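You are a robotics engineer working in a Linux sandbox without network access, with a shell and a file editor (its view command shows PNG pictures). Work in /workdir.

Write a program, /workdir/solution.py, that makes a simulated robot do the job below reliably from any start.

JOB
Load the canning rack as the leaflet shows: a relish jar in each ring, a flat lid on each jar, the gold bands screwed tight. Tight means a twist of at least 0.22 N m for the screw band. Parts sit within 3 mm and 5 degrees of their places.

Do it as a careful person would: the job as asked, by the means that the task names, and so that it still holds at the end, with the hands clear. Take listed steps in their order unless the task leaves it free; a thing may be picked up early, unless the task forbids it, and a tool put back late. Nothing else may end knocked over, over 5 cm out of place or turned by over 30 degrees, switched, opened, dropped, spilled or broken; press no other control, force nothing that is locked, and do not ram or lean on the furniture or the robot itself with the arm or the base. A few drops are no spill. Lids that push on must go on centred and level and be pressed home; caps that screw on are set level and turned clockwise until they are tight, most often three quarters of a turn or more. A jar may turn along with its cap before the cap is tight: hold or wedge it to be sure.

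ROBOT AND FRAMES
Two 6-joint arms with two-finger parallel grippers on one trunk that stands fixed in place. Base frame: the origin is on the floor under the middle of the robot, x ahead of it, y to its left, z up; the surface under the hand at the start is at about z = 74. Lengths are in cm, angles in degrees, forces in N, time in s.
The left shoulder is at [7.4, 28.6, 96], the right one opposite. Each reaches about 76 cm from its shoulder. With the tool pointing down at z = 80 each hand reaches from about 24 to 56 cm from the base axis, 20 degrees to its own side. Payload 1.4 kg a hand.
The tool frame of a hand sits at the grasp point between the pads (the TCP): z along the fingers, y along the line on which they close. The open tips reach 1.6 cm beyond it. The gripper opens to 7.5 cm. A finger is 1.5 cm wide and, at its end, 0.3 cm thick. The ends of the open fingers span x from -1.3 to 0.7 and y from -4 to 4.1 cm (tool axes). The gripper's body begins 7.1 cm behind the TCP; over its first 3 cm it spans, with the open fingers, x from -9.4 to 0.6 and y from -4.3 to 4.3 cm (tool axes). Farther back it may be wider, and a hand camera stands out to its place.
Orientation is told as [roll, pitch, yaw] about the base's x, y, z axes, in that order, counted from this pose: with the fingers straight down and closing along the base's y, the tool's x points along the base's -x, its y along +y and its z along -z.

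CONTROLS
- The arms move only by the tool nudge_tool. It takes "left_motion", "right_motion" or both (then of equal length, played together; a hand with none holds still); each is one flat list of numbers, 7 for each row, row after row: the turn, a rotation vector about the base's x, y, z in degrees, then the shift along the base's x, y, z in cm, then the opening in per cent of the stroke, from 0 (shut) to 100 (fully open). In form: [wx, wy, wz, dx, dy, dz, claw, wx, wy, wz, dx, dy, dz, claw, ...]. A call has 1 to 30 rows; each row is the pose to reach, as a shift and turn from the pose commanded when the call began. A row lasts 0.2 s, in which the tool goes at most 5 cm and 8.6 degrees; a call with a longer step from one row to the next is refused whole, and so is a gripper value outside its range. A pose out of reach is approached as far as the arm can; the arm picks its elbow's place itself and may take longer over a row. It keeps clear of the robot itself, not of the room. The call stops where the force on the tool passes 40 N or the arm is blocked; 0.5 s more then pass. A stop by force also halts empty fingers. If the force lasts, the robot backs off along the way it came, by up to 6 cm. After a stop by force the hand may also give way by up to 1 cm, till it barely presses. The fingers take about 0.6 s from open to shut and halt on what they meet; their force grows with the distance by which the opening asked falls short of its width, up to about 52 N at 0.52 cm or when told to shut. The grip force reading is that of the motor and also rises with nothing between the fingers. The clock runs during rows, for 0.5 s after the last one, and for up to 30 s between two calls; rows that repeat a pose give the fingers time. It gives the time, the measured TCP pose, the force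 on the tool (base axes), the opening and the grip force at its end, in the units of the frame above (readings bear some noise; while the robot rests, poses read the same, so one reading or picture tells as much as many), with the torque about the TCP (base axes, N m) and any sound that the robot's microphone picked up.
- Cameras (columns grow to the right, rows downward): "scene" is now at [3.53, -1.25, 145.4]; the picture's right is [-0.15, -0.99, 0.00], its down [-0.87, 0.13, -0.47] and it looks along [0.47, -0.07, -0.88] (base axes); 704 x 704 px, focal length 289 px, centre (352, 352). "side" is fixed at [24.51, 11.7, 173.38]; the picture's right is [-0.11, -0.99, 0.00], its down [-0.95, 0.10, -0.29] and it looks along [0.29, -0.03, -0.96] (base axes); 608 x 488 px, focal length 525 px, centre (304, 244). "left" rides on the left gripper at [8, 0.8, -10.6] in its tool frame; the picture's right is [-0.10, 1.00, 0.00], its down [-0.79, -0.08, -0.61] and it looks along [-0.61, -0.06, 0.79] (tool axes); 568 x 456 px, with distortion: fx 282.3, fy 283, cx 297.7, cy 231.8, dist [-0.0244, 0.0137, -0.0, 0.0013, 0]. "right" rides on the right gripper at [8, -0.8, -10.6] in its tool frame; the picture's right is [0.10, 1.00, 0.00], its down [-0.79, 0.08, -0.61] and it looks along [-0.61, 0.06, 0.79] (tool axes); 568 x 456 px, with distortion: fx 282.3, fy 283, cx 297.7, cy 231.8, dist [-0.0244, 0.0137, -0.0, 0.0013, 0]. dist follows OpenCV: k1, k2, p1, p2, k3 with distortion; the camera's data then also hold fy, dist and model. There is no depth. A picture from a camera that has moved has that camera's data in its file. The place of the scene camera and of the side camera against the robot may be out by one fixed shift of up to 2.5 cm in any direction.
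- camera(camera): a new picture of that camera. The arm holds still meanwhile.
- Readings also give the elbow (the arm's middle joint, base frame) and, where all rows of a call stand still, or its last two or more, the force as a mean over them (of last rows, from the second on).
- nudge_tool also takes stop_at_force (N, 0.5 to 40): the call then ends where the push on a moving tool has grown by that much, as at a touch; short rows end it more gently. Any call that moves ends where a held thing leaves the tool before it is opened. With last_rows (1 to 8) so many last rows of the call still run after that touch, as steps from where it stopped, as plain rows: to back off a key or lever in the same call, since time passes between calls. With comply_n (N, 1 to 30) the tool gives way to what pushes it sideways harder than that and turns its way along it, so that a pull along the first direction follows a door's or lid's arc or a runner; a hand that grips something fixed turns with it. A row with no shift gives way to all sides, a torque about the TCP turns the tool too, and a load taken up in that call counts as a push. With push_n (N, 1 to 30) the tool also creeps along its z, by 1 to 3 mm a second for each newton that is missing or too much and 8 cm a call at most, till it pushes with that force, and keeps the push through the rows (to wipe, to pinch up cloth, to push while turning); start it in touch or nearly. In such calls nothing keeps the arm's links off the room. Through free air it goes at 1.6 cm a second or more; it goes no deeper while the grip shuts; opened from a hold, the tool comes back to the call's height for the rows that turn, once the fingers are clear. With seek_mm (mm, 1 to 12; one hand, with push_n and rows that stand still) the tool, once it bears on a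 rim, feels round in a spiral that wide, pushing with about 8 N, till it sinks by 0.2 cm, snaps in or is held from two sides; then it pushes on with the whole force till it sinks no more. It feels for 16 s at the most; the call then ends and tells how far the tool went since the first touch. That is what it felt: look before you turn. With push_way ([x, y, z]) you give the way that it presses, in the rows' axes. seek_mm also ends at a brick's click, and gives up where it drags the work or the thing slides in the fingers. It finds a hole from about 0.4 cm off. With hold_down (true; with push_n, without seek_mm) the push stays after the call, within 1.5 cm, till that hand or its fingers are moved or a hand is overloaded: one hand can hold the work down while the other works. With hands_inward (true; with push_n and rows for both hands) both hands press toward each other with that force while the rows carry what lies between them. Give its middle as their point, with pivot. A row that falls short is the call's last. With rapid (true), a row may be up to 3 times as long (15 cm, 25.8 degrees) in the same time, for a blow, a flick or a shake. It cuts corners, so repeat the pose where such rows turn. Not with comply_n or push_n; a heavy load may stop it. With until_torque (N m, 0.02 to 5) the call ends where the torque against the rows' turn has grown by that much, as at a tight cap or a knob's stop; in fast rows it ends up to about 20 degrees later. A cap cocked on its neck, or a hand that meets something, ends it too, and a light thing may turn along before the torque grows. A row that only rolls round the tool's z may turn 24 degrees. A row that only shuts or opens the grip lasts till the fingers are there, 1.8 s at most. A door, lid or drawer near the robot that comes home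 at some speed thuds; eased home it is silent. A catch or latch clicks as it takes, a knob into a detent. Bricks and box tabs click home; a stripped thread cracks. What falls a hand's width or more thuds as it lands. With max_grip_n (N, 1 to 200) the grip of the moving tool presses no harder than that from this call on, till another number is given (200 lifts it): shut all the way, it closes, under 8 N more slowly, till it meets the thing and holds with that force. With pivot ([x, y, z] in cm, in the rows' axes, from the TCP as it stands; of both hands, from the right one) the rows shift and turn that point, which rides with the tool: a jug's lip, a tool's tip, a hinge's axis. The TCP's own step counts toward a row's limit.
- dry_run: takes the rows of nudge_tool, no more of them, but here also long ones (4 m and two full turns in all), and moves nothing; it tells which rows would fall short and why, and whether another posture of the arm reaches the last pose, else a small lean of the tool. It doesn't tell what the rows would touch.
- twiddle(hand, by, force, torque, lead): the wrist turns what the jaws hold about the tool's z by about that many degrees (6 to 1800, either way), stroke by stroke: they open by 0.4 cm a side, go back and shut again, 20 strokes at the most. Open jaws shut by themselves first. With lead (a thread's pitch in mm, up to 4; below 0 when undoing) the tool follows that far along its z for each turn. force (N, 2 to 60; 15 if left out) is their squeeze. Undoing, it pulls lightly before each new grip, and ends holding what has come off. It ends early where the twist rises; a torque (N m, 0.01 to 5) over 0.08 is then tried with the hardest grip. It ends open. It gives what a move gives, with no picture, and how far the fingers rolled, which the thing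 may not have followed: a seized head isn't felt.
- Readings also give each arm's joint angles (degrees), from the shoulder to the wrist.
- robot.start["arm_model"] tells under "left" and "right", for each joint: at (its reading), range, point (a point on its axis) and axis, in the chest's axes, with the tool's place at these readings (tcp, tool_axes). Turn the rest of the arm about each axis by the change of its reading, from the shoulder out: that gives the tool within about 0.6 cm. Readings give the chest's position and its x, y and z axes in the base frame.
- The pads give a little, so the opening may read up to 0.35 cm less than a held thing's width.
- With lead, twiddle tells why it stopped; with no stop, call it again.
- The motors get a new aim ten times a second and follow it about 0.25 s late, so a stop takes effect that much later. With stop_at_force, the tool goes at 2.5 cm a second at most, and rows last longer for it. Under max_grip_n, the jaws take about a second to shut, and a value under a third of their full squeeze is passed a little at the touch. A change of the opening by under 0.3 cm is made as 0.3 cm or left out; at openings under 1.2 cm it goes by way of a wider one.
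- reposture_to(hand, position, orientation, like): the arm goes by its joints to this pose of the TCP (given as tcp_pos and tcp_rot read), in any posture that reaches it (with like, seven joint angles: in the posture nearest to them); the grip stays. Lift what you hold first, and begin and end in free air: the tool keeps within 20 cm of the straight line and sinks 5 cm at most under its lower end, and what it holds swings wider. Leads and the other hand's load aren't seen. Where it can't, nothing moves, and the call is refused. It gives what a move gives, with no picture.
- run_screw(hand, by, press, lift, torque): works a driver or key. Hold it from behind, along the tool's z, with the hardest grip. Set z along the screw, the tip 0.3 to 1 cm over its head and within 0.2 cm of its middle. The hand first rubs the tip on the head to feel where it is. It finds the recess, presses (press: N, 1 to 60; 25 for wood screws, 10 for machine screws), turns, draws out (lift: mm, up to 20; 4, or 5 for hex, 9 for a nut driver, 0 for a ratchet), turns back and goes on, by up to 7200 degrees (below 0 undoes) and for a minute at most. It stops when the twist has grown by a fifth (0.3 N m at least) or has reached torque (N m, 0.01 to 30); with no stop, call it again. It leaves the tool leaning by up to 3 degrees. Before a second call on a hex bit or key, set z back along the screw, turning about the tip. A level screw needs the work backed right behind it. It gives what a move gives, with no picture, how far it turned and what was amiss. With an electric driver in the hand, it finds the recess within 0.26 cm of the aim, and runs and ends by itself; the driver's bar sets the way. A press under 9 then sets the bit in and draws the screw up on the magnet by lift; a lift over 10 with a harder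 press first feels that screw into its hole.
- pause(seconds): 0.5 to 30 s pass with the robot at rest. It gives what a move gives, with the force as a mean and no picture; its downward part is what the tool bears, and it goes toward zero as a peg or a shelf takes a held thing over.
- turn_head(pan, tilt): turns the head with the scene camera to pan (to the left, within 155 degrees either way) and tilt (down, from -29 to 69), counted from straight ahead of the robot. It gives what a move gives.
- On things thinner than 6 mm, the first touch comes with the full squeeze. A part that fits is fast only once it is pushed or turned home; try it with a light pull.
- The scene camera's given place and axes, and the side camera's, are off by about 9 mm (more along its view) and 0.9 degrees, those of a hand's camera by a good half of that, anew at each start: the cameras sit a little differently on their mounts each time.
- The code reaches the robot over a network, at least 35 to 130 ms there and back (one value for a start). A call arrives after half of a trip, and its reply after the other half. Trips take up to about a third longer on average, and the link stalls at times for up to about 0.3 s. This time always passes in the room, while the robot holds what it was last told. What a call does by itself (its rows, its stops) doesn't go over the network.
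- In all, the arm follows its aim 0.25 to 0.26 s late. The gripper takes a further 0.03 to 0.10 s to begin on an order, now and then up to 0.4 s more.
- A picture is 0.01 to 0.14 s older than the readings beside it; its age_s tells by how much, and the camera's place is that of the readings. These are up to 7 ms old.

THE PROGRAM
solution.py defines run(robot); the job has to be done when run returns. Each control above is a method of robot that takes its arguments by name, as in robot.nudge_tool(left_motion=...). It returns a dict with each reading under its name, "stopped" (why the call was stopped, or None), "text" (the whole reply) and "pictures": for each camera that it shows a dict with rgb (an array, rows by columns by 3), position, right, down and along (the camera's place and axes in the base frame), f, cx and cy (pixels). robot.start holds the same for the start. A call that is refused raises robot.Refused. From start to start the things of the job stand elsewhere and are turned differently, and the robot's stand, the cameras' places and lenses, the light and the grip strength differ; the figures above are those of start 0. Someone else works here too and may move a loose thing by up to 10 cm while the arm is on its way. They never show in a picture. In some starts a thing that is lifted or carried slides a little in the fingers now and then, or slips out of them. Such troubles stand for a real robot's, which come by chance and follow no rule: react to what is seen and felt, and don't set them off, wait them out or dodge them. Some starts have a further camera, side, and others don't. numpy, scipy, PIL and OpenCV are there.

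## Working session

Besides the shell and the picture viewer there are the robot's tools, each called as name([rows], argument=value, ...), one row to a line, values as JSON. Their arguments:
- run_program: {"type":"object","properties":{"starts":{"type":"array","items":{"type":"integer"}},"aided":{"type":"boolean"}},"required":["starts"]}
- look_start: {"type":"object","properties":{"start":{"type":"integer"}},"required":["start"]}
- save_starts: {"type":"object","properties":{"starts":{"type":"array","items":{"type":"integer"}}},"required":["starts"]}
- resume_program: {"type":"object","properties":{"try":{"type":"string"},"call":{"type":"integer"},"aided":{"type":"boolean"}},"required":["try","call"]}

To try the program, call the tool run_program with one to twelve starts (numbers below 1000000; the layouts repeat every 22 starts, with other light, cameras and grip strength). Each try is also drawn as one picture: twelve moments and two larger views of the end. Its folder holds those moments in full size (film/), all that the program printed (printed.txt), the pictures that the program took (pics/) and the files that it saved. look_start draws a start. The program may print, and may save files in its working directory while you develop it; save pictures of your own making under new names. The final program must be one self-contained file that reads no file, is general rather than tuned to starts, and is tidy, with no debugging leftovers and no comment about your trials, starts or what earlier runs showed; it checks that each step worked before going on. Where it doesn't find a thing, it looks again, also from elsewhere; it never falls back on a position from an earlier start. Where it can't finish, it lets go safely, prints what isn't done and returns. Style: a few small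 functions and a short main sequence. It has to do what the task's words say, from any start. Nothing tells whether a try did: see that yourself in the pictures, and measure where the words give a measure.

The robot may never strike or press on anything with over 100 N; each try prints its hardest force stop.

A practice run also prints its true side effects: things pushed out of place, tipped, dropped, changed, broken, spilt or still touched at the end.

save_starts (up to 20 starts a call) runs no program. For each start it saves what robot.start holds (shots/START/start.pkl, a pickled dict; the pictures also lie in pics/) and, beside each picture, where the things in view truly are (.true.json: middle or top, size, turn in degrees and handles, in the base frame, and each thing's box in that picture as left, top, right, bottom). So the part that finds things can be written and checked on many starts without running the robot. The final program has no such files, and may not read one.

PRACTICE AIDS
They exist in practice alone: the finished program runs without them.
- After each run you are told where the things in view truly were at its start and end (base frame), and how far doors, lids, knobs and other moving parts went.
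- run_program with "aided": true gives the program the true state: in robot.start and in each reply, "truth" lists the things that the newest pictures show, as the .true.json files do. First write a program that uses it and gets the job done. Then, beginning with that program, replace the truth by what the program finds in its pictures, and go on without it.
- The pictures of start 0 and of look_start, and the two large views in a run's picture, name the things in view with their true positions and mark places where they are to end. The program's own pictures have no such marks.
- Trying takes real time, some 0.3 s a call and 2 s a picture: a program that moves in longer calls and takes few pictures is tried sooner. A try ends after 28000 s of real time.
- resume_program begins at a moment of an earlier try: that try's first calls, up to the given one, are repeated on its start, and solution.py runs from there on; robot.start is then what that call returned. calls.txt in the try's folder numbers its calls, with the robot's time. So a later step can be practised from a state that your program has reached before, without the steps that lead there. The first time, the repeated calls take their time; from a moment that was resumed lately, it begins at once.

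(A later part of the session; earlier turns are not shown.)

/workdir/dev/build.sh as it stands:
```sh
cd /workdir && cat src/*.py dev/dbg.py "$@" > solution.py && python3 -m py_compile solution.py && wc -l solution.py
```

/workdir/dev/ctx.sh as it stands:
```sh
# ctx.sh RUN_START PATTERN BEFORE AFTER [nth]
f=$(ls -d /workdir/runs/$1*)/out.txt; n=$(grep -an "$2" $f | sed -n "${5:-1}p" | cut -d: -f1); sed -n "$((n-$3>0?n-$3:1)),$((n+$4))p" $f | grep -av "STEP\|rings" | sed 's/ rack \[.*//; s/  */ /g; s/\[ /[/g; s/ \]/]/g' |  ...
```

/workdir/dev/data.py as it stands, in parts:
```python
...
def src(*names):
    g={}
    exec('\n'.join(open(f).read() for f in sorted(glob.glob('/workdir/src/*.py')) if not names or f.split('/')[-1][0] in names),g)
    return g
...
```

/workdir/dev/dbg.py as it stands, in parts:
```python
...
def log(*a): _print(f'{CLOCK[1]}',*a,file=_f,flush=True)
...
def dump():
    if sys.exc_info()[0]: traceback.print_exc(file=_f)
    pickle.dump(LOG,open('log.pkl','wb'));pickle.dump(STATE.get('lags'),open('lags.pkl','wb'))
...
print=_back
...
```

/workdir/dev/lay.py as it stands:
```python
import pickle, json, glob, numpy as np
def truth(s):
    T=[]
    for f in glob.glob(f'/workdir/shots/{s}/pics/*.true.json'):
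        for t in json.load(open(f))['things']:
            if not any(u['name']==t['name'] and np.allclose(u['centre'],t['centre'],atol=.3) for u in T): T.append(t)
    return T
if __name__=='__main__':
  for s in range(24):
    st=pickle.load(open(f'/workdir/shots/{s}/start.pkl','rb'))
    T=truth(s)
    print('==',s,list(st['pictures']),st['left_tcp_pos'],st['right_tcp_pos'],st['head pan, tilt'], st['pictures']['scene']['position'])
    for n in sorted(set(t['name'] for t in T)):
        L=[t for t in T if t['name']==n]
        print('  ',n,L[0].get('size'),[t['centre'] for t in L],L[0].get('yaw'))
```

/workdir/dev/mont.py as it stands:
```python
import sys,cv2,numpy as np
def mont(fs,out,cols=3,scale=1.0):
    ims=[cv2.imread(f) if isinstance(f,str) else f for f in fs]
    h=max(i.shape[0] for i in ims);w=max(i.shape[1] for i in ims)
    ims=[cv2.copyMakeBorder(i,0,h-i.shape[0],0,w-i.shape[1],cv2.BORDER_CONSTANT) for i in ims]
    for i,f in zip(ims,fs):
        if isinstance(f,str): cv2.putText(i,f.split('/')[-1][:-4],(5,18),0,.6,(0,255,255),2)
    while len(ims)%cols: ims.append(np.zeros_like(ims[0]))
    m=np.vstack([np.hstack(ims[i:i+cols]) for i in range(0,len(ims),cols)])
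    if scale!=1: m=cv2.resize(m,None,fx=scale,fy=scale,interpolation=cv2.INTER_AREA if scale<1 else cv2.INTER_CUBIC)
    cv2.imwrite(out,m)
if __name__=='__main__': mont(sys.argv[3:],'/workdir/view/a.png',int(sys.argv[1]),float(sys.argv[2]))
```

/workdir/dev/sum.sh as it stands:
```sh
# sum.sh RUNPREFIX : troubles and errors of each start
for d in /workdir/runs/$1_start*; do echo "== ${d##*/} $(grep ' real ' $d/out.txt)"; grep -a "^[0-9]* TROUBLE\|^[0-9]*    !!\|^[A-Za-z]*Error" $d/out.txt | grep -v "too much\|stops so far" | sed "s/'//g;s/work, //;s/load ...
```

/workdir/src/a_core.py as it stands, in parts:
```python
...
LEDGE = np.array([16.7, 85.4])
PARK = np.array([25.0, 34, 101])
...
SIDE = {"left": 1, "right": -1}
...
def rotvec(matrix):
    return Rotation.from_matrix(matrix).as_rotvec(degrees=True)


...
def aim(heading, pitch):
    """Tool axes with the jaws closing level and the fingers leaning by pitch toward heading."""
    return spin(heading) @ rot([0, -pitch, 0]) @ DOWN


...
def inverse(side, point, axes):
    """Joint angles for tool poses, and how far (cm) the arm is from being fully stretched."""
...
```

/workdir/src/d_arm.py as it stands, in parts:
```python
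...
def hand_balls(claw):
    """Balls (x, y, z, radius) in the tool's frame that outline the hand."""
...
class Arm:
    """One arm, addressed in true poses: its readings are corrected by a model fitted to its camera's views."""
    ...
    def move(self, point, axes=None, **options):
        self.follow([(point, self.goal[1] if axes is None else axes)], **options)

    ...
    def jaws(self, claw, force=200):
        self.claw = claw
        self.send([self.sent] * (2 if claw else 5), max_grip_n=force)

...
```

```bash
cd /workdir; sh dev/sum.sh 039 260; sh dev/ctx.sh 039_start59 "TROUBLE" 14 3; sh dev/ctx.sh 039_start63 "TROUBLE" 14 3
```

```text
== 039_start58 866 real 1765
26 TROUBLE the rack has moved @ [prepare, learn_arms]
== 039_start59 298 real 546
219    !! None right hand out of reach, approached as far as the arm can: row 3 (row 3: the arm would meet the robots body; short by 0.6 cm and 0.0 degrees)
219 TROUBLE the right arm stopped: out of reach @ [pick_up, grasp, approach, follow, send]
232    !! None right hand out of reach, approached as far as the arm can: row 5 (row 5: the arm would meet the robots body; short by 1.0 cm and 0.0 degrees)
236    !! None right hand out of reach, approached as far as the arm can: row 4 (row 4: the arm would meet the robots body; short by 0.4 cm and 0.0 degrees)
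236 TROUBLE the right arm stopped: out of reach @ [pick_up, grasp, approach, follow, send]
252    !! None right hand out of reach, approached as far as the arm can: row 3 (row 3: the arm would meet the robots body; short by 0.8 cm and 0.0 degrees)
252 TROUBLE the right arm stopped: out of reach @ [pick_up, grasp, approach, follow, send]
267    !! None right hand out of reach, approached as far as the arm can: row 2 (row 2: the arm would meet the robots body; short by 0.3 cm and 0.0 degrees)
267 TROUBLE the right arm stopped: out of reach @ [pick_up, grasp, approach, follow, send]
282    !! None right hand out of reach, approached as far as the arm can: row 3 (row 3: the arm would meet the robots body; short by 1.0 cm and 0.0 degrees)
282 TROUBLE the right arm stopped: out of reach @ [pick_up, grasp, approach, follow, send]
297    !! None right hand out of reach, approached as far as the arm can: row 2 (row 2: the arm would meet the robots body; short by 0.6 cm and 0.0 degrees)
297 TROUBLE the right arm stopped: out of reach @ [pick_up, grasp, approach, follow, send]
== 039_start60 749 real 1635
670 TROUBLE something holds the left hand back @ [slide_rack, settle]
== 039_start61 739 real 1529
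== 039_start62 638 real 1464
605 TROUBLE the work makes no headway @ [work]
609 TROUBLE the work makes no headway @ [work]
616 TROUBLE the work makes no headway @ [work]
623 TROUBLE the work makes no headway @ [work]
630 TROUBLE the work makes no headway @ [work]
637 TROUBLE the work makes no headway @ [work]
== 039_start63 227 real 430
164    !! None right hand out of reach, approached as far as the arm can: row 7 (row 7: the arm would meet the robots body; short by 0.3 cm and 4.0 degrees)
164 TROUBLE the right arm stopped: out of reach @ [pick_up, travel, follow, send]
180    !! None right hand out of reach, approached as far as the arm can: row 8 (row 8: the arm would meet the robots body; short by 0.5 cm and 0.0 degrees)
181    !! None right hand out of reach, approached as far as the arm can: row 1 (row 1: the arm would meet the robots body; short by 0.9 cm and 2.0 degrees)
182    !! None right hand out of reach, approached as far as the arm can: row 1 (row 1: the arm would meet the robots body; short by 0.9 cm and 2.0 degrees)
182 TROUBLE the right arm stopped: out of reach @ [pick_up, grasp, approach, settle, send]
187    !! None right hand out of reach, approached as far as the arm can: row 3 (row 3: the arm would meet the robots body; short by 1.4 cm and 2.0 degrees)
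187 TROUBLE the right arm stopped: out of reach @ [recover, park, travel, follow, send]
202    !! None right hand out of reach, approached as far as the arm can: row 7 (row 7: the arm would meet the robots body; short by 0.4 cm and 0.0 degrees)
203    !! None right hand out of reach, approached as far as the arm can: row 1 (row 1: the arm would meet the robots body; short by 1.0 cm and 2.0 degrees)
204    !! None right hand out of reach, approached as far as the arm can: row 1 (row 1: the arm would meet the robots body; short by 0.9 cm and 1.0 degrees)
204 TROUBLE the right arm stopped: out of reach @ [pick_up, grasp, approach, settle, send]
209    !! None right hand out of reach, approached as far as the arm can: row 3 (row 3: the arm would meet the robots body; short by 1.1 cm and 1.0 degrees)
209 TROUBLE the right arm stopped: out of reach @ [recover, park, travel, follow, send]
225    !! None right hand out of reach, approached as far as the arm can: row 1 (row 1: the arm would meet the robots body; short by 0.9 cm and 2.0 degrees)
226    !! None right hand out of reach, approached as far as the arm can: row 1 (row 1: the arm would meet the robots body; short by 0.9 cm and 2.0 degrees)
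226 TROUBLE the right arm stopped: out of reach @ [pick_up, grasp, approach, settle, send]
== 039_start64 801 real 2227
439 TROUBLE the band is not where it should be @ [pick_up, refit]
509 TROUBLE the band does not go over the neck of its jar @ [seat_band, start_band]
591 TROUBLE the band does not go over the neck of its jar @ [seat_band, start_band]
670 TROUBLE the band does not go over the neck of its jar @ [seat_band, start_band]
749 TROUBLE the band does not go over the neck of its jar @ [seat_band, start_band]
800 TROUBLE no loose lid is to be seen @ [recover, survey]
== 039_start65 703 real 1566
9    !! None left hand out of reach, approached as far as the arm can: row 6 (row 6: the arm would meet the robots body; short by 0.7 cm and 2.0 degrees)
480 TROUBLE something holds the left hand back @ [tighten_next, slide_rack, settle]
677 TROUBLE the work makes no headway @ [work]
681 TROUBLE the work makes no headway @ [work]
688 TROUBLE the work makes no headway @ [work]
695 TROUBLE the work makes no headway @ [work]
702 TROUBLE the work makes no headway @ [work]
199 lined jar [0.3 0.06 0.] y45 t0 lid [0.2 0.1 0.6] y-89 t0
202 fit#47 body moved [-0.3 -0.27 -0.06] s0.57 err [0.5 -0.96 -0.06] t0
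202 fit#47 lid moved [0.54 -0.04 0.18] s0.54 err [0.64 -1. 0.02] t5
210 shut w5.06 trim[-0.1 -0.02 0.]
213 fit#48 body moved [0.24 -0.04 0.01] s0.59 err [0.54 -1. -0.05] t0
213 fit#48 lid moved [-0.01 0.05 -0.05] s0.67 err [0.53 -0.96 -0.1] t0
213 relish 0.04
213 SEATED jar [0.1 -0.04 0.] y44 t0 lid [0. 0. -0.] y-91 t0
213 NEXT lid [22.41 -22.09 76.2] r p20 h86 c6.5 ring 0
216 note#49 l(22,-22)0.8 [0, 1, 4]
216 plan r p20 h86 c6.5 -> r p20 h121 c3.9
218 fit#50 lid moved [-0.09 0.02 -0.02] s0.79 err [0.25 -0.67 -0.07] t0
219 !! None right hand out of reach, approached as far as the arm can: row 3 (row 3: the arm would meet the robot's body; short by 0.6 cm and 0.0 degr
219 TROUBLE the right arm stopped: out of reach @ ['work', 'load_next', 'pick_up', 'grasp', 'approach', 'follow', 'send']
226 sight#51 True err [0.52 -0.84 -0.01] -0.3
228 note#52 l(23,-22)1.0 b(35,-38)0.5 b(40,-30)0.5 b(47,-39)0.4 [0, 1, 4]
155 fit#43 lid moved [-0.02 -0.08 0.05] s0.60 err [0.72 1.21 -0.03] t1
155 fit#43 body moved [0.01 -0. -0.04] s0.58 err [0.75 1.16 -0.02] t0
157 fit#44 lid moved [-0.04 -0.14 0.1] s0.59 err [0.7 1.14 0.02] t1
157 fit#44 body moved [-0. -0. -0.02] s0.58 err [0.75 1.15 -0.] t0
157 lined jar [0.12 -0.14 0.] y-34 t0 lid [0.1 0.2 0.7] y-142 t1
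160 fit#45 body moved [-0. 0.07 -0.06] s0.55 err [0.75 1.23 -0.06] t0
160 fit#45 lid moved [0.01 -0.05 -0.06] s0.70 err [0.77 1.28 -0.12] t0
160 relish 0.03
160 SEATED jar [0.12 -0.14 0.] y-34 t0 lid [0. -0.1 -0.] y-141 t0
160 NEXT lid [21.29 -16.51 76.2] r p14 h21 c8.1 ring 1
163 note#46 l(21,-17)0.9 [0, 1, 4]
163 plan r p14 h21 c8.2 -> r p14 h66 c4.8
164 !! None right hand out of reach, approached as far as the arm can: row 7 (row 7: the arm would meet the robot's body; short by 0.3 cm and 4.0 degr
164 TROUBLE the right arm stopped: out of reach @ ['work', 'load_next', 'pick_up', 'travel', 'follow', 'send']
171 sight#47 True err [0.34 1.3 -0.04] 2.1
173 note#48 l(22,-15)2.0 b(42,-24)1.8 b(41,11)1.5 b(40,-38)1.8 b(49,-42)1.9 [0, 1, 4]
```

```bash
cd /workdir; cat dev/resume.py; cat dev/x2.py; cat dev/sim.py; cat dev/data.py; python3 - <<E
import pickle
s=pickle.load(open('shots/0/start.pkl','rb'))
print(s.keys())
print(s['text'][-1500:])
E
```

```text
# usage: resume.py RUN:CALL [RUN:CALL ...] [extra.py ...]
import sys,pickle,base64,zlib,subprocess
S=[]
for a in sys.argv[1:]:
    if ':' in a:
        run,call=a.split(':');s=pickle.load(open(f'/workdir/runs/{run}/states.pkl','rb'));print(list(s));S.append((int(call),pickle.loads(s[int(call)])))
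open('/tmp/res.py','w').write(f"""
import base64,zlib
def prepare(head,arms):
    S=pickle.loads(zlib.decompress(base64.b64decode({base64.b64encode(zlib.compress(pickle.dumps(S)))!r})))
    call,(head.error,A,B)=min(S,key=lambda s:sum(np.linalg.norm(a.read[0]-d['read'][0]) for a,d in zip(arms,s[1][1])))
    for a,d in zip(arms,A): a.__dict__.update(d)
    b=Bench.__new__(Bench);b.__dict__.update(B);CLOCK[1]=call;STATE.update(bench=b,head=head,arms=arms,call=call)
    if 'experiment' in globals(): experiment(head,arms,b)
    return b
"""+''.join(open(f).read() for f in sys.argv[1:] if ':' not in f))
subprocess.run('sh /workdir/dev/build.sh /tmp/res.py',shell=True)

def experiment(head,arms,b):
    L,R=arms;robot=L.robot
    for a in arms: a.take(robot.start);a.begin();a.claw=0;log(a.name,a.pose[0],heading_of(a.pose[1]),a.pose[0]+a.pose[1]@[-.3,0,1.45])
    robot.turn_head(pan=7,tilt=60);head.look();L.look();R.look()
    try: keep(View(robot.camera(camera='side')['pictures']['side']),'side')
    except Exception as e: log(e)
    for i in range(4):
        L.jaws(92);L.move(L.goal[0]+[0,.2,0],speed=2,rest=2);L.jaws(0);log(i,L.width,L.pose[0]+L.pose[1]@[-.3,0,1.45],R.pose[0]+R.pose[1]@[-.38,0,1.58]);L.look();R.look()
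    L.jaws(92);let_go(R,94);park(R,b);let_go(L,92)
    for h in (3,2,2):
        L.rise(h,rest=2);v=L.look();fit(v,'band',b.ring(1)+UP*SEAT['band'],1.5,.3);fit(v,'closed',b.ring(1),1.5,.3)
    raise SystemError('done')
from data import *
import time
globals().update(src())
NAMES={'jar':'relish jar','lid':'flat lid','band':'screw band','rack':'canning rack'}
class Rob: pass
def bench_of(s,r):
    c=np.array([*r['centre'][:2],PLATE]);fs=sorted(glob.glob(f'/workdir/runs/*_start{s}/log.pkl'));fs=[f for f in fs if f.split('/')[-2]>='016']
    v=views(fs[0].split('/')[-2],View)[0]['view'] if fs else View(pickle.load(open(f'/workdir/shots/{s}/start.pkl','rb'))['pictures']['scene'])
    v.point=v.point+c-(lambda C:C[presence(v,'rack',C).argmax()])(grid(c,8,.5));b=Bench(v,c,r['yaw'])
    if not fs: b.paper[:]=b.standing[:]=False;b.paper[0,0]=b.standing[0,0]=True
    return b
def setup(s):
    r=Rob();r.start=pickle.load(open(f'/workdir/shots/{s}/start.pkl','rb'));arms=[Arm(r,'left'),Arm(r,'right')]
    T=truth(s)+(truth(s+22) if s<18 else []);r=[t for t in T if t['name']=='canning rack'][0];b=bench_of(s,r)
    for t in T:
        for k in KINDS:
            f=np.array(t['centre'])-UP*SIZE[k][1]/2
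            if t['name']==NAMES[k] and all(np.linalg.norm(f-g)>2 for g in b.loose[k]) and t['tilt']<10: b.loose[k].append(f)
        if t['name']=='canning rack': b.centre=np.array([*t['centre'][:2],PLATE]);b.yaw=t['yaw']
    b.pegs=list(b.loose['lid']);b.map_room()
    return arms,b
def ps(p): return f'{p.arm.name[0]}{"N" if p.grip is NECK else ""} p{p.pitch} h{p.heading:.0f} c{p.cost:.1f}'
if __name__=='__main__':
  for s in map(int,sys.argv[1:]):
    arms,b=setup(s);t0=time.time();print('==',s,[len(v) for v in b.loose.values()]);pegs=b.pegs;b.pegs=[]
    for kind in KINDS:
        out=''
        reaches = [min(span(b.ring(ring), arm.shoulder) for arm in arms) for ring in range(4)]
        if kind=='lid' and max(reaches)>58:
            try: p,end,R=way_to_slide(arms,route_to(b,*place_to_tighten(arms,b,np.argmax(reaches))));b=R[-1];out+=f'[{ps(p)} {R[0].centre[:2]} -> {b.centre[:2]},{b.yaw-R[0].yaw:.0f}] '
            except Trouble as e: out+=str(e)
        for _ in range(8):
            if not b.loose[kind]: break
            try:
                i,p,ring=next_move(arms,b,kind)
                f=b.loose[kind].pop(i);p,q=plan_for(p.arm,b,kind,f,ring)
                if kind=='lid': b.pegs.append(f)
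                if q is None:
                    p.arm.goal=f,None;spot,h=free_spot(b,kind,p);b.loose[kind].append(spot);out+=f'RELAY {ps(p)} {f[:2]}->{spot[:2]} | '
                else:
                    b.held[ring]+=1;out+=f'{ps(p)} > c{q.cost:.1f}'+(f" s{q.heading-stroke(p.arm,b,b.ring(ring)+UP*SEAT[kind],p.pitch)[-1]:.0f}" if kind!='jar' else '')+' | '
            except Trouble as e: out+=str(e).upper();b.loose[kind]=[];break
        b.held=[KINDS.index(kind)+1]*4
        print('  ',kind,out)
import sys,pickle,glob,cv2,numpy as np
sys.path.insert(0,'/workdir/dev')
from mont import mont
from lay import truth
np.set_printoptions(precision=2,suppress=True,linewidth=200)
def src(*names):
    g={}
    exec('\n'.join(open(f).read() for f in sorted(glob.glob('/workdir/src/*.py')) if not names or f.split('/')[-1][0] in names),g)
    return g
def views(run,View):
    out=[]
    for l in pickle.load(open(f'/workdir/runs/{run}/log.pkl','rb')):
        if 'view' in l:
            v=View.__new__(View);v.__dict__.update(l['view'])
            if not isinstance(v.rgb,np.ndarray): v.rgb=cv2.imdecode(np.frombuffer(v.rgb,np.uint8),1)
            v.rgb=v.rgb.astype(np.float32);l=dict(l,view=v);out.append(l)
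    return out
dict_keys(['stopped', 'text', 'time_s', 'left_tcp_pos', 'left_tcp_rot', 'left_wrist_force', 'left_moment', 'left_grip_width', 'left_grasp_force', 'left_joint angles', 'left_elbow', 'right_tcp_pos', 'right_tcp_rot', 'right_wrist_force', 'right_moment', 'right_grip_width', 'right_grasp_force', 'right_joint angles', 'right_elbow', 'chest position', 'chest axes', 'head pan, tilt', 'pictures', 'arm_model'])
time_s: 0.0
left_tcp_pos: [26.72, 5.68, 95.79]
left_tcp_rot: [0.4, 0.0, -0.2]
left_wrist_force: [0.2, 0.2, 0.1]
left_moment: [0.0, 0.04, 0.02]
left_grip_width: 7.51
left_grasp_force: 0.0
left_joint angles: [44.2, 17.4, 0.0, 89.4, 73.4, 90.3, 44.0]
left_elbow: [13.1, 23.11, 121.2]
right_tcp_pos: [32.07, -22.96, 99.67]
right_tcp_rot: [0.3, -0.1, 0.0]
right_wrist_force: [0.1, -0.4, -1.0]
right_moment: [0.02, 0.03, 0.01]
right_grip_width: 7.51
right_grasp_force: 0.1
right_joint angles: [12.9, 8.8, 0.0, 91.3, 79.7, 89.7, 12.9]
right_elbow: [11.9, -28.7, 122.11]
chest position: [0.01, -0.01, 95.99]
chest axes: [[1.0, -0.0002, 0.0], [0.0002, 1.0, 0.0], [0.0, 0.0, 1.0]]
head pan, tilt: [-8.7, 61.9]
```

```bash
cd /workdir; grep -l dry_run dev/*.py | head; cat > dev/x3.py <<'E'

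def run(robot):
    arms=[Arm(robot,n) for n in SIDE];R=[]
    for arm in arms: arm.move(PARK*[1,arm.side,1],aim(0,10),speed=18)
    arm=arms[1];rng=np.random.default_rng(0);t0=time.time()
    for i in range(900):
        y=rng.uniform(-42,5);h=rng.uniform(-60,130);p=rng.choice([0,4,8,14,20,25,30,35,45]);z=rng.choice([77,77.5,78.5,80,82,85,88,92])
        axes=aim(h,p);P,A=arm.sent
        xs=np.r_[46,46,np.linspace(40,13,28)]
        rows=[[*rotvec(axes@A.T),*(np.array([x,y,z])-P),84] for x in xs]
        try: r=robot.dry_run(right_motion=np.ravel(rows).tolist());t=r['text']
        except robot.Refused as e: t='REFUSED '+str(e)
        R.append((y,h,p,z,xs,t))
        if i<3: log(y,h,p,z,t,r.keys())
        if time.time()-t0>400: break
    pickle.dump(R,open('probe.pkl','wb'))
E
sh dev/build.sh dev/x3.py
```

```text
dev/exp2.py
dev/x_dry.py
1617 solution.py
```

run_program(starts=[59])

```text
start 59: the program ran to its end; ended at 122 s after 902 calls; force stops 0; side effects: none; picture: runs/040_start59/film.png
truly, at the start (base frame, cm): canning rack middle [44.5, -5.8, 76.6], turned 135.0 degrees; relish jar middle [48.8, 15.0, 77.9], turned -169.0 degrees; flat lid middle [28.5, -15.7, 76.4], turned -139.0 degrees; relish jar middle [63.0, 9.3, 77.9], turned -37.0 degrees; flat lid middle [22.1, -21.4, 76.4], turned -139.0 degrees; relish jar middle [71.3, -5.4, 77.9], turned -28.0 degrees; flat lid middle [34.1, -22.0, 76.4], turned -139.0 degrees; relish jar middle [73.5, 15.6, 77.9], turned 18.0 degrees; flat lid middle [27.6, -27.7, 76.4], turned -139.0 degrees; screw band middle [40.3, -29.7, 74.7], turned 32.0 degrees; screw band middle [35.3, -37.5, 74.7], turned 152.0 degrees; screw band middle [50.9, -26.8, 74.7], turned -45.0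 degrees; screw band middle [46.8, -38.9, 74.7], turned 131.0 degrees; peg board middle [28.1, -21.7, 75.1], turned -139.0 degrees; white pizza box lid flap middle [18.1, -35.0, 74.1], turned to 0.0 degrees (shut 90.0, open 0.0); white pizza box right lid wing middle [17.9, -49.4, 74.1], turned to 0.0 degrees (shut 90.0, open 0.0)
truly, at the end (base frame, cm): canning rack middle [44.5, -5.8, 76.6], turned 135.0 degrees; relish jar middle [48.8, 15.0, 77.9], turned -169.0 degrees; flat lid middle [28.5, -15.7, 76.4], turned -139.0 degrees; relish jar middle [63.0, 9.3, 77.9], turned -37.0 degrees; flat lid middle [22.1, -21.4, 76.4], turned -139.0 degrees; relish jar middle [71.3, -5.4, 77.9], turned -28.0 degrees; flat lid middle [34.1, -22.0, 76.4], turned -139.0 degrees; relish jar middle [73.5, 15.6, 77.9], turned 18.0 degrees; flat lid middle [27.6, -27.7, 76.4], turned -139.0 degrees; screw band middle [40.3, -29.7, 74.7], turned 32.0 degrees; screw band middle [35.3, -37.5, 74.7], turned 152.0 degrees; screw band middle [50.9, -26.8, 74.7], turned -45.0 degrees; screw band middle [46.8, -38.9, 74.7], turned 131.0 degrees; white pizza box lid flap middle [18.1, -35.0, 74.1], turned to 0.0 degrees (shut 90.0, open 0.0); peg board middle [28.1, -21.7, 75.1], turned -139.0 degrees; white pizza box lid middle [10.6, -42.5, 74.1], turned to 0.0 degrees (shut 90.0, open 0.0)
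truly, parts that move: white pizza box lid flap turns from 90 (shut) to 0 (open) degrees: 0 at the start, 0 to 0 on the way, 0 at the end; white pizza box right lid wing turns from 90 (shut) to 0 (open) degrees: 0 at the start, 0 to 0 on the way, 0 at the end; white pizza box lid turns from 90 (shut) to 0 (open) degrees: 0 at the start, 0 to 0 on the way, 0 at the end
```

```bash
cd /workdir; head -c 2500 runs/040_start59/out.txt; cd dev; cat > t60.py <<'E'
from data import *
import re
globals().update(src())
R=pickle.load(open('/workdir/runs/040_start59/probe.pkl','rb'))
print(len(R))
import collections
print(collections.Counter(re.sub(r'[-\d.]+','#',r[5])[:150] for r in R).most_common(8))
E
python3 t60.py
```

```text
0 -12.062800695891646 -8.740524384864642 8 77.0 right hand would fall short: row 25, 26, 27, 28, 29, 30 (row 25: the arm would meet the robot's body; short by 1.0 cm and 0.0 degrees; no clear posture reaches the last pose from here) dict_keys(['stopped', 'text', 'right hand would fall short', 'pictures'])
0 -41.22320113015913 94.52134544805176 25 92.0 right hand would fall short: row 3, 4, 5, 6, 7, 8, 9, 10, 11, 12, 13, 14, 15, 16, 17, 18, 19, 20, 21, 22, 23, 24, 25, 26, 27, 28, 29, 30 (row 3: joint 6 at its end (1 is at the shoulder); short by 1.1 cm and 1.0 degrees; no clear posture reaches the last pose from here) dict_keys(['stopped', 'text', 'right hand would fall short', 'pictures'])
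0 -13.488118538942548 78.60434658695971 25 82.0 right hand would fall short: row 21, 22, 23, 24, 25, 26, 27, 28, 29, 30 (row 21: the arm would meet the robot's body; short by 0.7 cm and 0.0 degrees; no clear posture reaches the last pose from here) dict_keys(['stopped', 'text', 'right hand would fall short', 'pictures'])
900
[("right hand would fall short: row #, #, #, #, #, #, #, #, #, # (row #: the arm would meet the robot's body; short by # cm and # degrees; no clear postu", 119), ("right hand would fall short: row #, #, #, #, #, #, #, # (row #: the arm would meet the robot's body; short by # cm and # degrees; no clear posture rea", 100), ('every row is in reach', 79), ("right hand would fall short: row #, #, #, #, #, #, #, #, # (row #: the arm would meet the robot's body; short by # cm and # degrees; no clear posture ", 68), ("right hand would fall short: row #, #, #, #, #, #, #, #, #, #, # (row #: the arm would meet the robot's body; short by # cm and # degrees; no clear po", 65), ("right hand would fall short: row #, #, #, #, #, #, # (row #: the arm would meet the robot's body; short by # cm and # degrees; no clear posture reache", 55), ("right hand would fall short: row #, #, #, #, #, # (row #: the arm would meet the robot's body; short by # cm and # degrees; no clear posture reaches t", 49), ("right hand would fall short: row #, #, #, #, #, #, #, #, #, #, #, #, #, #, #, #, #, #, # (row #: the arm would meet the robot's body; short by # cm an", 33)]
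```

```bash
cd /workdir/dev; cat > t60.py <<'E'
from data import *
import re
globals().update(src())
R=pickle.load(open('/workdir/runs/040_start59/probe.pkl','rb'))
D=[]
for y,h,p,z,xs,t in R:
    m=re.search(r"\(row (\d+): the arm would meet the robot's body; short by ([\d.]+) cm",t)
    if m and int(m[1])>3:
        x=xs[int(m[1])-1]+float(m[2]);axes=aim(h,p);B=hand_balls(84);C=np.array([x,y,z])+B[:,:3]@axes.T
        g=(C[:,::2]-LEDGE).max(1)-B[:,3];i=g.argmin()
        D.append((y,h,p,z,x,g[i],*B[i],*C[i]))
D=np.array(D);print(len(D));np.save('/tmp/D.npy',D)
print(np.percentile(D[:,5],[0,5,25,50,75,95,100]))
for lo,hi in((-42,-32),(-32,-24),(-24,-16),(-16,-8),(-8,5)):
    s=(D[:,0]>lo)&(D[:,0]<=hi);print(lo,hi,s.sum(),np.percentile(D[s,5],[0,5,25,50,75,95,100]))
for z in np.unique(D[:,3]):
    s=D[:,3]==z;print(z,s.sum(),np.percentile(D[s,5],[0,5,25,50,75,95,100]))
for lo in range(-60,130,20):
    s=(D[:,1]>lo)&(D[:,1]<=lo+20)&(D[:,3]<81);print(lo,s.sum(),np.percentile(D[s,5],[0,5,25,50,75,95,100]))
E
python3 t60.py
```

```text
711
[-5.26 -0.93 -0.07  0.4   0.92  4.98  8.08]
-42 -32 160 [-5.26 -1.92 -0.08  0.39  1.02  5.03  7.2 ]
-32 -24 134 [-1.36 -0.88  0.17  0.67  1.07  5.04  8.08]
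-24 -16 128 [-1.38 -0.82  0.06  0.41  0.98  4.99  6.75]
-16 -8 114 [-1.24 -0.83 -0.09  0.3   0.69  1.11  5.  ]
-8 5 175 [-1.26 -0.97 -0.42  0.28  0.66  1.03  1.19]
77.0 100 [-1.38 -1.14 -0.65  0.06  0.82  1.06  1.19]
77.5 102 [-5.26 -1.25 -0.58  0.29  0.84  1.08  1.14]
78.5 113 [-4.26 -1.67 -0.82  0.16  0.74  1.03  1.27]
80.0 103 [-1.13 -0.61  0.02  0.44  0.75  1.08  2.08]
82.0 103 [-0.76 -0.76  0.21  0.53  0.69  2.58  4.86]
85.0 103 [-0.25 -0.25  0.17  0.31  0.41  2.2   4.53]
88.0 42 [0.97 0.97 0.98 1.08 2.88 6.27 6.82]
92.0 45 [4.97 4.97 4.97 4.99 5.08 7.11 8.08]
-60 44 [-0.82 -0.55  0.16  0.31  0.44  0.63  0.69]
-40 43 [-1.08 -0.76 -0.11  0.09  0.25  0.53  1.81]
-20 43 [-1.08 -0.8  -0.56 -0.42 -0.07  1.21  2.08]
0 53 [-2.95 -0.87 -0.78 -0.42  0.01  0.6   1.88]
20 52 [-5.26 -1.92 -0.88 -0.7   0.29  0.39  0.57]
40 43 [-4.89 -2.59 -1.15 -0.82  0.55  0.67  0.76]
60 43 [-1.54 -1.31  0.09  0.71  0.84  0.89  0.92]
80 49 [0.7  0.76 0.93 0.98 1.04 1.13 1.14]
100 40 [0.58 0.63 0.75 0.88 1.02 1.11 1.19]
120 8 [0.63 0.72 0.91 1.05 1.11 1.17 1.19]
```

```bash
cd /workdir/dev; cat > t61.py <<'E'
from data import *
globals().update(src())
D=np.load('/tmp/D.npy')
s=(D[:,3]<=78.5)
E=D[s];E=E[np.lexsort((E[:,1],E[:,2]))]
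for p in (0,14,25,45):
    print('p',p,' '.join(f'{e[1]:.0f}:{e[4]:.1f}({e[5]:.1f})' for e in E[E[:,2]==p]))
E=D[(D[:,5]>1.3)|(D[:,5]<-1.5)]
for e in E[:25]: print(e[:6],inverse(-1,np.array([e[4],e[0],e[3]]),aim(e[1],e[2]))[0].round())
E
python3 t61.py
```

```text
p 0 -58:22.0(0.5) -58:22.0(0.6) -55:21.8(0.5) -48:21.5(0.5) -32:20.2(0.2) -31:20.2(0.3) -24:19.8(0.4) 5:17.7(-0.2) 6:18.9(1.0) 9:18.1(-0.1) 10:18.2(-0.1) 13:18.5(-0.0) 20:19.2(0.1) 22:19.5(0.2) 27:19.9(0.2) 30:20.2(0.3) 34:20.5(0.3) 38:20.8(0.4) 45:21.4(0.6) 46:21.5(0.6) 54:21.9(0.6) 69:22.6(0.9) 69:22.6(0.8) 88:22.9(1.0) 96:23.8(1.0) 104:24.8(1.0) 107:25.1(1.0) 110:25.5(1.0) 114:26.0(1.1) 119:26.4(1.0) 119:26.4(1.0) 126:27.0(1.1)
p 14 -55:24.2(-0.6) -24:27.8(-1.1) -15:28.0(-1.1) -12:27.5(-0.6) -1:27.7(-0.6) 20:27.6(-1.1) 36:26.1(-1.1) 40:22.1(0.4) 49:23.9(-0.6) 52:22.7(-1.1) 62:23.1(0.4) 65:23.2(0.4) 76:23.1(0.9) 87:22.9(0.9) 90:22.9(1.0) 121:25.7(1.0)
p 25 -58:25.6(0.2) -55:26.4(0.4) -53:26.8(0.4) -46:27.7(0.2) -44:28.0(0.2) -43:28.3(0.2) -38:29.1(0.3) -30:29.7(-0.1) -27:30.0(-0.1) -13:30.7(-0.5) -10:30.7(-0.6) -9:30.8(-0.5) -5:30.9(-0.6) 2:30.9(-0.6) 7:30.8(-0.6) 8:30.8(-0.6) 9:30.6(-0.8) 12:30.5(-0.7) 14:30.5(-0.7) 22:29.9(-0.7) 24:29.7(-0.7) 25:28.0(-1.9) 27:29.4(-0.7) 27:27.2(-1.9) 28:29.2(-0.8) 31:28.8(-0.8) 34:28.4(-0.9) 37:28.0(-0.9) 47:23.3(-2.9) 55:24.7(-1.2) 60:23.5(-1.5) 68:23.5(0.0) 69:23.5(0.2) 70:23.5(0.5) 72:23.5(0.9) 74:23.4(0.8) 75:23.4(0.8) 78:23.3(0.8) 83:23.2(1.0) 98:23.0(0.8) 114:24.4(0.9) 116:24.5(0.9) 123:25.1(1.2)
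p 45 -59:26.3(0.2) -49:28.3(0.3) -44:29.2(0.2) -42:29.5(0.1) -28:31.4(-0.0) -22:31.8(-0.2) -22:31.8(-0.3) -14:32.1(-0.6) -10:32.3(-0.6) -4:32.2(-0.9) 1:32.2(-0.9) 4:32.4(-0.7) 7:32.2(-0.8) 7:32.1(-0.9) 10:29.9(-3.0) 13:31.9(-0.8) 14:31.9(-0.8) 19:31.5(-0.8) 21:31.3(-0.8) 23:31.1(-0.8) 50:26.8(-1.1) 51:26.5(-1.1) 52:26.4(-1.1) 54:26.0(-1.2) 57:24.4(-2.1) 68:24.2(0.1) 74:23.8(0.7) 77:23.7(0.8) 91:22.7(1.0) 101:22.8(0.9) 107:22.9(0.9) 108:22.4(0.8) 109:22.8(0.8) 111:22.8(0.8) 115:22.3(0.7)
[-22.01  57.84  14.    92.    16.7    4.99] [ 37. -35. 142.  61.   5.  20.]
[-25.82  21.76  35.    92.    26.8    7.45] [  7. -37. 147.  36.   8.  12.]
[-27.48  -8.73  20.    88.    26.1    6.74] [  8. -21. 144.  37.  -6. -16.]
[-14.85  54.43  35.    92.    21.1    5.  ] [ 42. -36. 147.  35.   7.  11.]
[-20.36  36.42  30.    88.    24.5    4.08] [ 25. -30. 152.  29.   6.  10.]
[-24.97  19.32  14.    82.    23.3    2.83] [ 16. -12. 153.  24.   1.   3.]
[-40.87 -28.96  25.    92.    22.8    4.97] [-34. -30. 141.  44.   2.   4.]
[-35.58  -0.61   4.    85.    19.4    1.84] [-19. -15. 148.  44.   1.  18.]
[-23.35 -21.59  14.    92.    16.4    4.99] [ 32. -37. 142.  66. -11. -52.]
[-33.86  51.41  30.    92.    19.4    4.98] [-35. -33. 142.  69.  30.  86.]
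[-24.01  47.5   25.    92.    19.1    4.97] [ 19. -44. 146.  56.  12.  26.]
[-13.62  37.88  35.    88.    19.9    1.34] [ 54. -33. 155.  24.  -9. -13.]
[-33.38  -3.77  20.    82.    23.5    2.68] [-12. -19. 159.  20.   3.   7.]
[-34.84 -22.13   0.    80.    21.1    1.81] [-19.   2. 148.  30.   0.  -3.]
[-27.59 -16.04   4.    85.    22.4    3.49] [  4. -10. 144.  42.  -1. -20.]
[-38.06   1.38  30.    92.    15.8    4.98] [-57. -48. 147.  64.  25.  55.]
[-33.31 -14.04   4.    85.    23.4    4.53] [-11.  -7. 142.  41.  -0.  -3.]
[-34.79 -17.13   8.    80.    21.3    1.54] [-17.  -6. 155.  23.   0.   0.]
[-15.61  53.5   30.    88.    20.9    1.54] [ 41. -30. 152.  29.   6.  11.]
[-36.15  57.09  45.    78.5   24.4   -2.08] [-44.  11. 150.  30.  44. 106.]
[-25.38 -57.74  14.    92.    18.4    4.99] [ 19. -33. 140.  69. -14. -77.]
[-33.47  29.24  35.    92.    18.9    5.  ] [-40. -46. 148.  64.  32.  65.]
[-41.25  10.49  45.    78.5   29.9   -2.95] [-40.   6. 161. -20.  33.  40.]
[-41.99  60.1   25.    78.5   23.5   -1.54] [-42.   9. 145.  32.  24. 104.]
[-17.75  38.21  45.    92.    24.9    5.91] [ 30. -44. 154.  25.   6.   6.]
```

```bash
cd /workdir; cat > dev/x3.py <<'E'

def run(robot):
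    arms=[Arm(robot,n) for n in SIDE];R=[]
    for arm in arms: arm.move(PARK*[1,arm.side,1],aim(0,10),speed=18)
    rng=np.random.default_rng(1);t0=time.time()
    def probe(arm,pts,axes,claw):
        P,A=arm.sent
        rows=[[*rotvec(axes@A.T),*(q-P),claw] for q in pts]
        try: t=robot.dry_run(**{arm.name+'_motion':np.ravel(rows).tolist()})['text']
        except robot.Refused as e: t='REFUSED '+str(e)
        return t
    arm=arms[1]
    for claw in (100,84,45):
        arm.jaws(claw)
        for c2 in (100,45):
            log(claw,c2,probe(arm,[np.array([x,-15,77.]) for x in np.r_[40,40,np.linspace(27,13.5,28)]],aim(88,0),c2)[-150:-60])
    arm.jaws(84)
    for x,y,h,p in ((12,-5,60,0),(15,-5,60,0),(16,-5,20,0),(18,-5,88,0),(20,-5,88,0),(24,-5,20,25),(28,-5,0,30)):
        t=probe(arm,[np.array([x,y,z]) for z in np.r_[104,104,np.linspace(100,73,28)]],aim(h,p),84);log(x,y,h,p,t[t.find('('):][:80])
    for i in range(2400):
        arm=arms[i%2]
        y=arm.side*rng.uniform(-15,52);h=-arm.side*rng.uniform(-90,130);p=rng.choice([0,0,4,8,14,20,25,30,35,45,55,63]);z=rng.uniform(76,100) if i%4<2 else rng.uniform(76,84)
        if i<2: arm.jaws(84)
        xs=np.r_[42,42,np.linspace(38,11,28)]
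        R.append((arm.side,y,h,p,z,xs,probe(arm,[np.array([x,y,z]) for x in xs],aim(h,p),84)))
        if time.time()-t0>400: break
    pickle.dump(R,open('probe.pkl','wb'))
E
sh dev/build.sh dev/x3.py
```

```text
1628 solution.py
```

run_program(starts=[59])

```text
start 59: the program ran to its end; ended at 205 s after 1488 calls; force stops 0; side effects: none; picture: runs/041_start59/film.png
truly, at the start (base frame, cm): canning rack middle [44.5, -5.8, 76.6], turned 135.0 degrees; relish jar middle [48.8, 15.0, 77.9], turned -169.0 degrees; flat lid middle [28.5, -15.7, 76.4], turned -139.0 degrees; relish jar middle [63.0, 9.3, 77.9], turned -37.0 degrees; flat lid middle [22.1, -21.4, 76.4], turned -139.0 degrees; relish jar middle [71.3, -5.4, 77.9], turned -28.0 degrees; flat lid middle [34.1, -22.0, 76.4], turned -139.0 degrees; relish jar middle [73.5, 15.6, 77.9], turned 18.0 degrees; flat lid middle [27.6, -27.7, 76.4], turned -139.0 degrees; screw band middle [40.3, -29.7, 74.7], turned 32.0 degrees; screw band middle [35.3, -37.5, 74.7], turned 152.0 degrees; screw band middle [50.9, -26.8, 74.7], turned -45.0 degrees; screw band middle [46.8, -38.9, 74.7], turned 131.0 degrees; peg board middle [28.1, -21.7, 75.1], turned -139.0 degrees; white pizza box lid flap middle [18.1, -35.0, 74.1], turned to 0.0 degrees (shut 90.0, open 0.0); white pizza box right lid wing middle [17.9, -49.4, 74.1], turned to 0.0 degrees (shut 90.0, open 0.0)
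truly, at the end (base frame, cm): canning rack middle [44.5, -5.8, 76.6], turned 135.0 degrees; relish jar middle [48.8, 15.0, 77.9], turned -169.0 degrees; flat lid middle [28.5, -15.7, 76.4], turned -139.0 degrees; relish jar middle [63.0, 9.3, 77.9], turned -37.0 degrees; flat lid middle [22.1, -21.4, 76.4], turned -139.0 degrees; relish jar middle [71.3, -5.4, 77.9], turned -28.0 degrees; flat lid middle [34.1, -22.0, 76.4], turned -139.0 degrees; relish jar middle [73.5, 15.6, 77.9], turned 18.0 degrees; flat lid middle [27.6, -27.7, 76.4], turned -139.0 degrees; screw band middle [40.3, -29.7, 74.7], turned 32.0 degrees; screw band middle [35.3, -37.5, 74.7], turned 152.0 degrees; screw band middle [50.9, -26.8, 74.7], turned -45.0 degrees; screw band middle [46.8, -38.9, 74.7], turned 131.0 degrees; white pizza box lid flap middle [18.1, -35.0, 74.1], turned to 0.0 degrees (shut 90.0, open 0.0); peg board middle [28.1, -21.7, 75.1], turned -139.0 degrees; white pizza box lid middle [10.6, -42.5, 74.1], turned to 0.0 degrees (shut 90.0, open 0.0)
truly, parts that move: white pizza box lid flap turns from 90 (shut) to 0 (open) degrees: 0 at the start, 0 to 0 on the way, 0 at the end; white pizza box right lid wing turns from 90 (shut) to 0 (open) degrees: 0 at the start, 0 to 0 on the way, 0 at the end; white pizza box lid turns from 90 (shut) to 0 (open) degrees: 0 at the start, 0 to 0 on the way, 0 at the end
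```

```bash
cd /workdir; head -c 2500 runs/041_start59/out.txt
```

```text
0 100 100 5, 26, 27, 28, 29, 30 (row 13: the arm would meet the robot's body; short by 0.7 cm and 0.
0 100 45 5, 26, 27, 28, 29, 30 (row 13: the arm would meet the robot's body; short by 0.7 cm and 0.
0 84 100 5, 26, 27, 28, 29, 30 (row 14: the arm would meet the robot's body; short by 0.6 cm and 0.
0 84 45 5, 26, 27, 28, 29, 30 (row 14: the arm would meet the robot's body; short by 0.6 cm and 0.
0 45 100 5, 26, 27, 28, 29, 30 (row 17: the arm would meet the robot's body; short by 0.8 cm and 0.
0 45 45 5, 26, 27, 28, 29, 30 (row 17: the arm would meet the robot's body; short by 0.8 cm and 0.
0 12 -5 60 0 (row 1: joint 4 at its end (1 is at the shoulder); short by 2.0 cm and 4.0 degre
0 15 -5 60 0 (row 1: joint 4 at its end (1 is at the shoulder); short by 2.0 cm and 4.0 degre
0 16 -5 20 0 (row 1: joint 4 at its end (1 is at the shoulder); short by 2.0 cm and 1.0 degre
0 18 -5 88 0 (row 1: joint 4 at its end (1 is at the shoulder); short by 1.8 cm and 5.0 degre
0 20 -5 88 0 (row 1: joint 4 at its end (1 is at the shoulder); short by 2.6 cm and 8.0 degre
0 24 -5 20 25 (row 24: the arm would meet the robot's body; short by 1.1 cm and 0.0 degrees; n
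0 28 -5 0 30 (row 23: the arm would meet the robot's body; short by 1.3 cm and 0.0 degrees; n
```

```bash
cd /workdir/dev; cat > t62.py <<'E'
from data import *
import re,collections
globals().update(src())
R=pickle.load(open('/workdir/runs/041_start59/probe.pkl','rb'))
D=[];why=collections.Counter()
for side,y,h,p,z,xs,t in R:
    m=re.search(r"\(row (\d+): ([^;]*); short by ([\d.]+) cm",t)
    why[m[2][:22] if m else t[:20]]+=1
    if m and int(m[1])>3 and 'body' in m[2]:
        x=xs[int(m[1])-1]+min(float(m[3]),1);axes=aim(h,p);B=hand_balls(84);C=np.array([x,y,z])+B[:,:3]@axes.T
        g=(C[:,::2]-LEDGE).max(1)-B[:,3];i=g.argmin()
        D.append((side,y,h,p,z,x,g[i],i,*inverse(side,np.array([x,y,z]),axes)[0]))
D=np.array(D);print(len(D),why);np.save('/tmp/D.npy',D)
low=D[:,10]<139
print('ledge',np.percentile(D[low,6],[0,5,25,50,75,95,99,100]))
for e in D[low&(D[:,6]>.7)][:30]: print(e[:7],hand_balls(84)[int(e[7])],e[8:].round())
E=D[D[:,6]>1.2]
for lo in range(-30,90,10):
    s=(E[:,11]>lo)&(E[:,11]<=lo+10)
    if s.any(): print(lo,s.sum(),np.percentile(E[s,10],[0,10,50,90,100]))
E
python3 t62.py
```

```text
910 Counter({'the arm would meet the': 910, 'joint 6 at its end (1 ': 235, 'joint 4 at its end (1 ': 129, 'every row is in reac': 122, "the arm can't take tha": 32, 'joint 3 at its end (1 ': 19, 'joint 4, 6 at its end ': 18, 'joint 3, 4 at its end ': 2})
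ledge [-3.73 -1.09 -0.21  0.02  0.29  8.03 10.24 11.55]
[ -1.   -22.66  -4.69   0.    95.    13.     8.1 ] [0.65 3.15 1.5  0.  ] [ 32. -32. 134.  78.   0. -36.]
[   1.     28.26 -118.32    0.     94.13   18.      7.23] [0.65 3.15 1.5  0.  ] [-30. -37. 138.  79.   0. -89.]
[ 1.   30.66 -6.79 20.   93.   23.5   6.3 ] [ 0.65 -3.45  1.5   0.  ] [  3. -31. 138.  53.  -3.  -9.]
[  1.    -6.1  -16.3   45.    89.06  13.4    2.14] [0.65 3.15 1.5  0.  ] [-92.  15. 113.  38.  43.  70.]
[  1.    35.27 -65.24   0.    95.84  15.4    8.94] [0.65 3.15 1.5  0.  ] [  6. -37. 134.  82.   0. -72.]
[ 1.   40.   37.88  0.   91.42 15.    4.52] [0.65 3.15 1.5  0.  ] [ 46. -20. 136.  64.   0.  -8.]
[  1.    32.93 -18.02  20.    98.58  13.8   11.55] [0.65 3.15 1.5  0.  ] [ 28. -49. 130.  84. -14. -45.]
[  1.    37.84 -43.13  20.    95.02  14.     7.99] [0.65 3.15 1.5  0.  ] [ 52. -36. 135.  83. -20. -96.]
[  1.    36.12 -12.34   0.    97.42  13.8   10.52] [0.65 3.15 1.5  0.  ] [ 23. -32. 129.  83.   0. -35.]
[ -1.   -27.68  48.29   0.    94.88  14.8    7.98] [0.65 3.15 1.5  0.  ] [ 26. -33. 135.  78.   0.  23.]
[  1.    23.34 -10.16   4.    88.46  21.     3.05] [ 0.66 -3.65  0.6   0.  ] [-22. -14. 139.  52.   1.  11.]
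[ 1.   -1.62  1.59 25.   89.57 12.8   2.54] [0.65 3.15 1.5  0.  ] [-83.  12. 110.  56.  25.  84.]
[ -1.   -31.88  28.68   4.    96.24  15.4    9.29] [0.65 3.15 1.5  0.  ] [ -2. -35. 132.  80.   2.  30.]
[ 1.   -3.68 -7.75 55.   91.23 14.    3.43] [  8.8   0.  -11.7   1.9] [-95.  15. 112.  50.  55.  86.]
[ -1.   -19.3   79.74  35.    97.41  11.4   10.41] [0.65 3.15 1.5  0.  ] [ 48. -58. 139.  69.  17.  27.]
[  1.    30.24 -82.77  14.    97.29  16.7   10.28] [0.65 3.15 1.5  0.  ] [ -0. -38. 130.  86. -14. -83.]
[  1.    -3.43 -39.85  63.    96.28  12.     6.45] [  8.8   0.  -11.7   1.9] [-99. -12. 136.  10.  50.  37.]
[  1.    37.13 -38.21  25.    95.27  14.9    8.24] [0.65 3.15 1.5  0.  ] [ 54. -37. 135.  83. -25. -93.]
[-1.   11.53 10.87 63.   98.5  12.8   8.67] [  8.8   0.  -11.7   1.9] [ 98.  27.  82.  66. -63. -85.]
[  1.    22.33 -32.39   8.    93.71  17.     6.73] [0.65 3.15 1.5  0.  ] [-35. -29. 135.  66.   0.   2.]
[ -1.   -28.8  -18.67   0.    89.6   19.8    2.7 ] [ 0.65 -3.15  1.5   0.  ] [ -1. -18. 139.  59.   0. -18.]
[  1.    28.89 -68.98  35.    94.88  18.     7.88] [0.65 3.15 1.5  0.  ] [ 24. -38. 138.  82. -35. -94.]
[ 1.   29.05 70.6   8.   94.14 17.6   7.16] [0.65 3.15 1.5  0.  ] [  5. -35. 137.  75.   7.  66.]
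[ 1.   29.69 -6.29  4.   93.32 18.8   6.38] [0.65 3.15 1.5  0.  ] [ -2. -26. 135.  67.  -0.  -4.]
[ 1.   31.74 78.17 14.   96.55 16.5   9.53] [0.65 3.15 1.5  0.  ] [ 11. -39. 132.  82.  13.  67.]
[  1.    25.02 -30.82  25.    96.68  18.9    9.64] [0.65 3.15 1.5  0.  ] [-18. -45. 136.  65.  -5. -11.]
[ 1.   43.64 59.61 14.   91.32 17.    4.31] [0.65 3.15 1.5  0.  ] [ 51. -24. 138.  52.   2.   8.]
[ 1.   36.63 12.34  4.   95.05 12.4   8.11] [0.65 3.15 1.5  0.  ] [ 37. -36. 135.  77.  -2. -25.]
[  1.    34.79 -49.58   4.    96.89  15.4    9.95] [0.65 3.15 1.5  0.  ] [ 11. -36. 131.  83.  -4. -61.]
[-1.    1.68 22.38 63.   98.75 14.    8.93] [  8.8   0.  -11.7   1.9] [ 98.  -6. 122.  38. -60. -61.]
10 7 [136.17 150.62 160.71 163.34 164.28]
20 17 [148.4  149.77 154.39 162.87 169.07]
30 18 [113.01 122.41 145.95 157.32 160.96]
40 9 [112.06 134.83 143.01 147.95 149.71]
50 14 [109.6  138.08 139.01 149.08 157.42]
60 23 [ 82.4  134.88 144.06 147.67 150.05]
70 20 [132.29 134.76 139.46 152.31 152.56]
80 14 [128.68 130.2  134.58 140.77 149.58]
```

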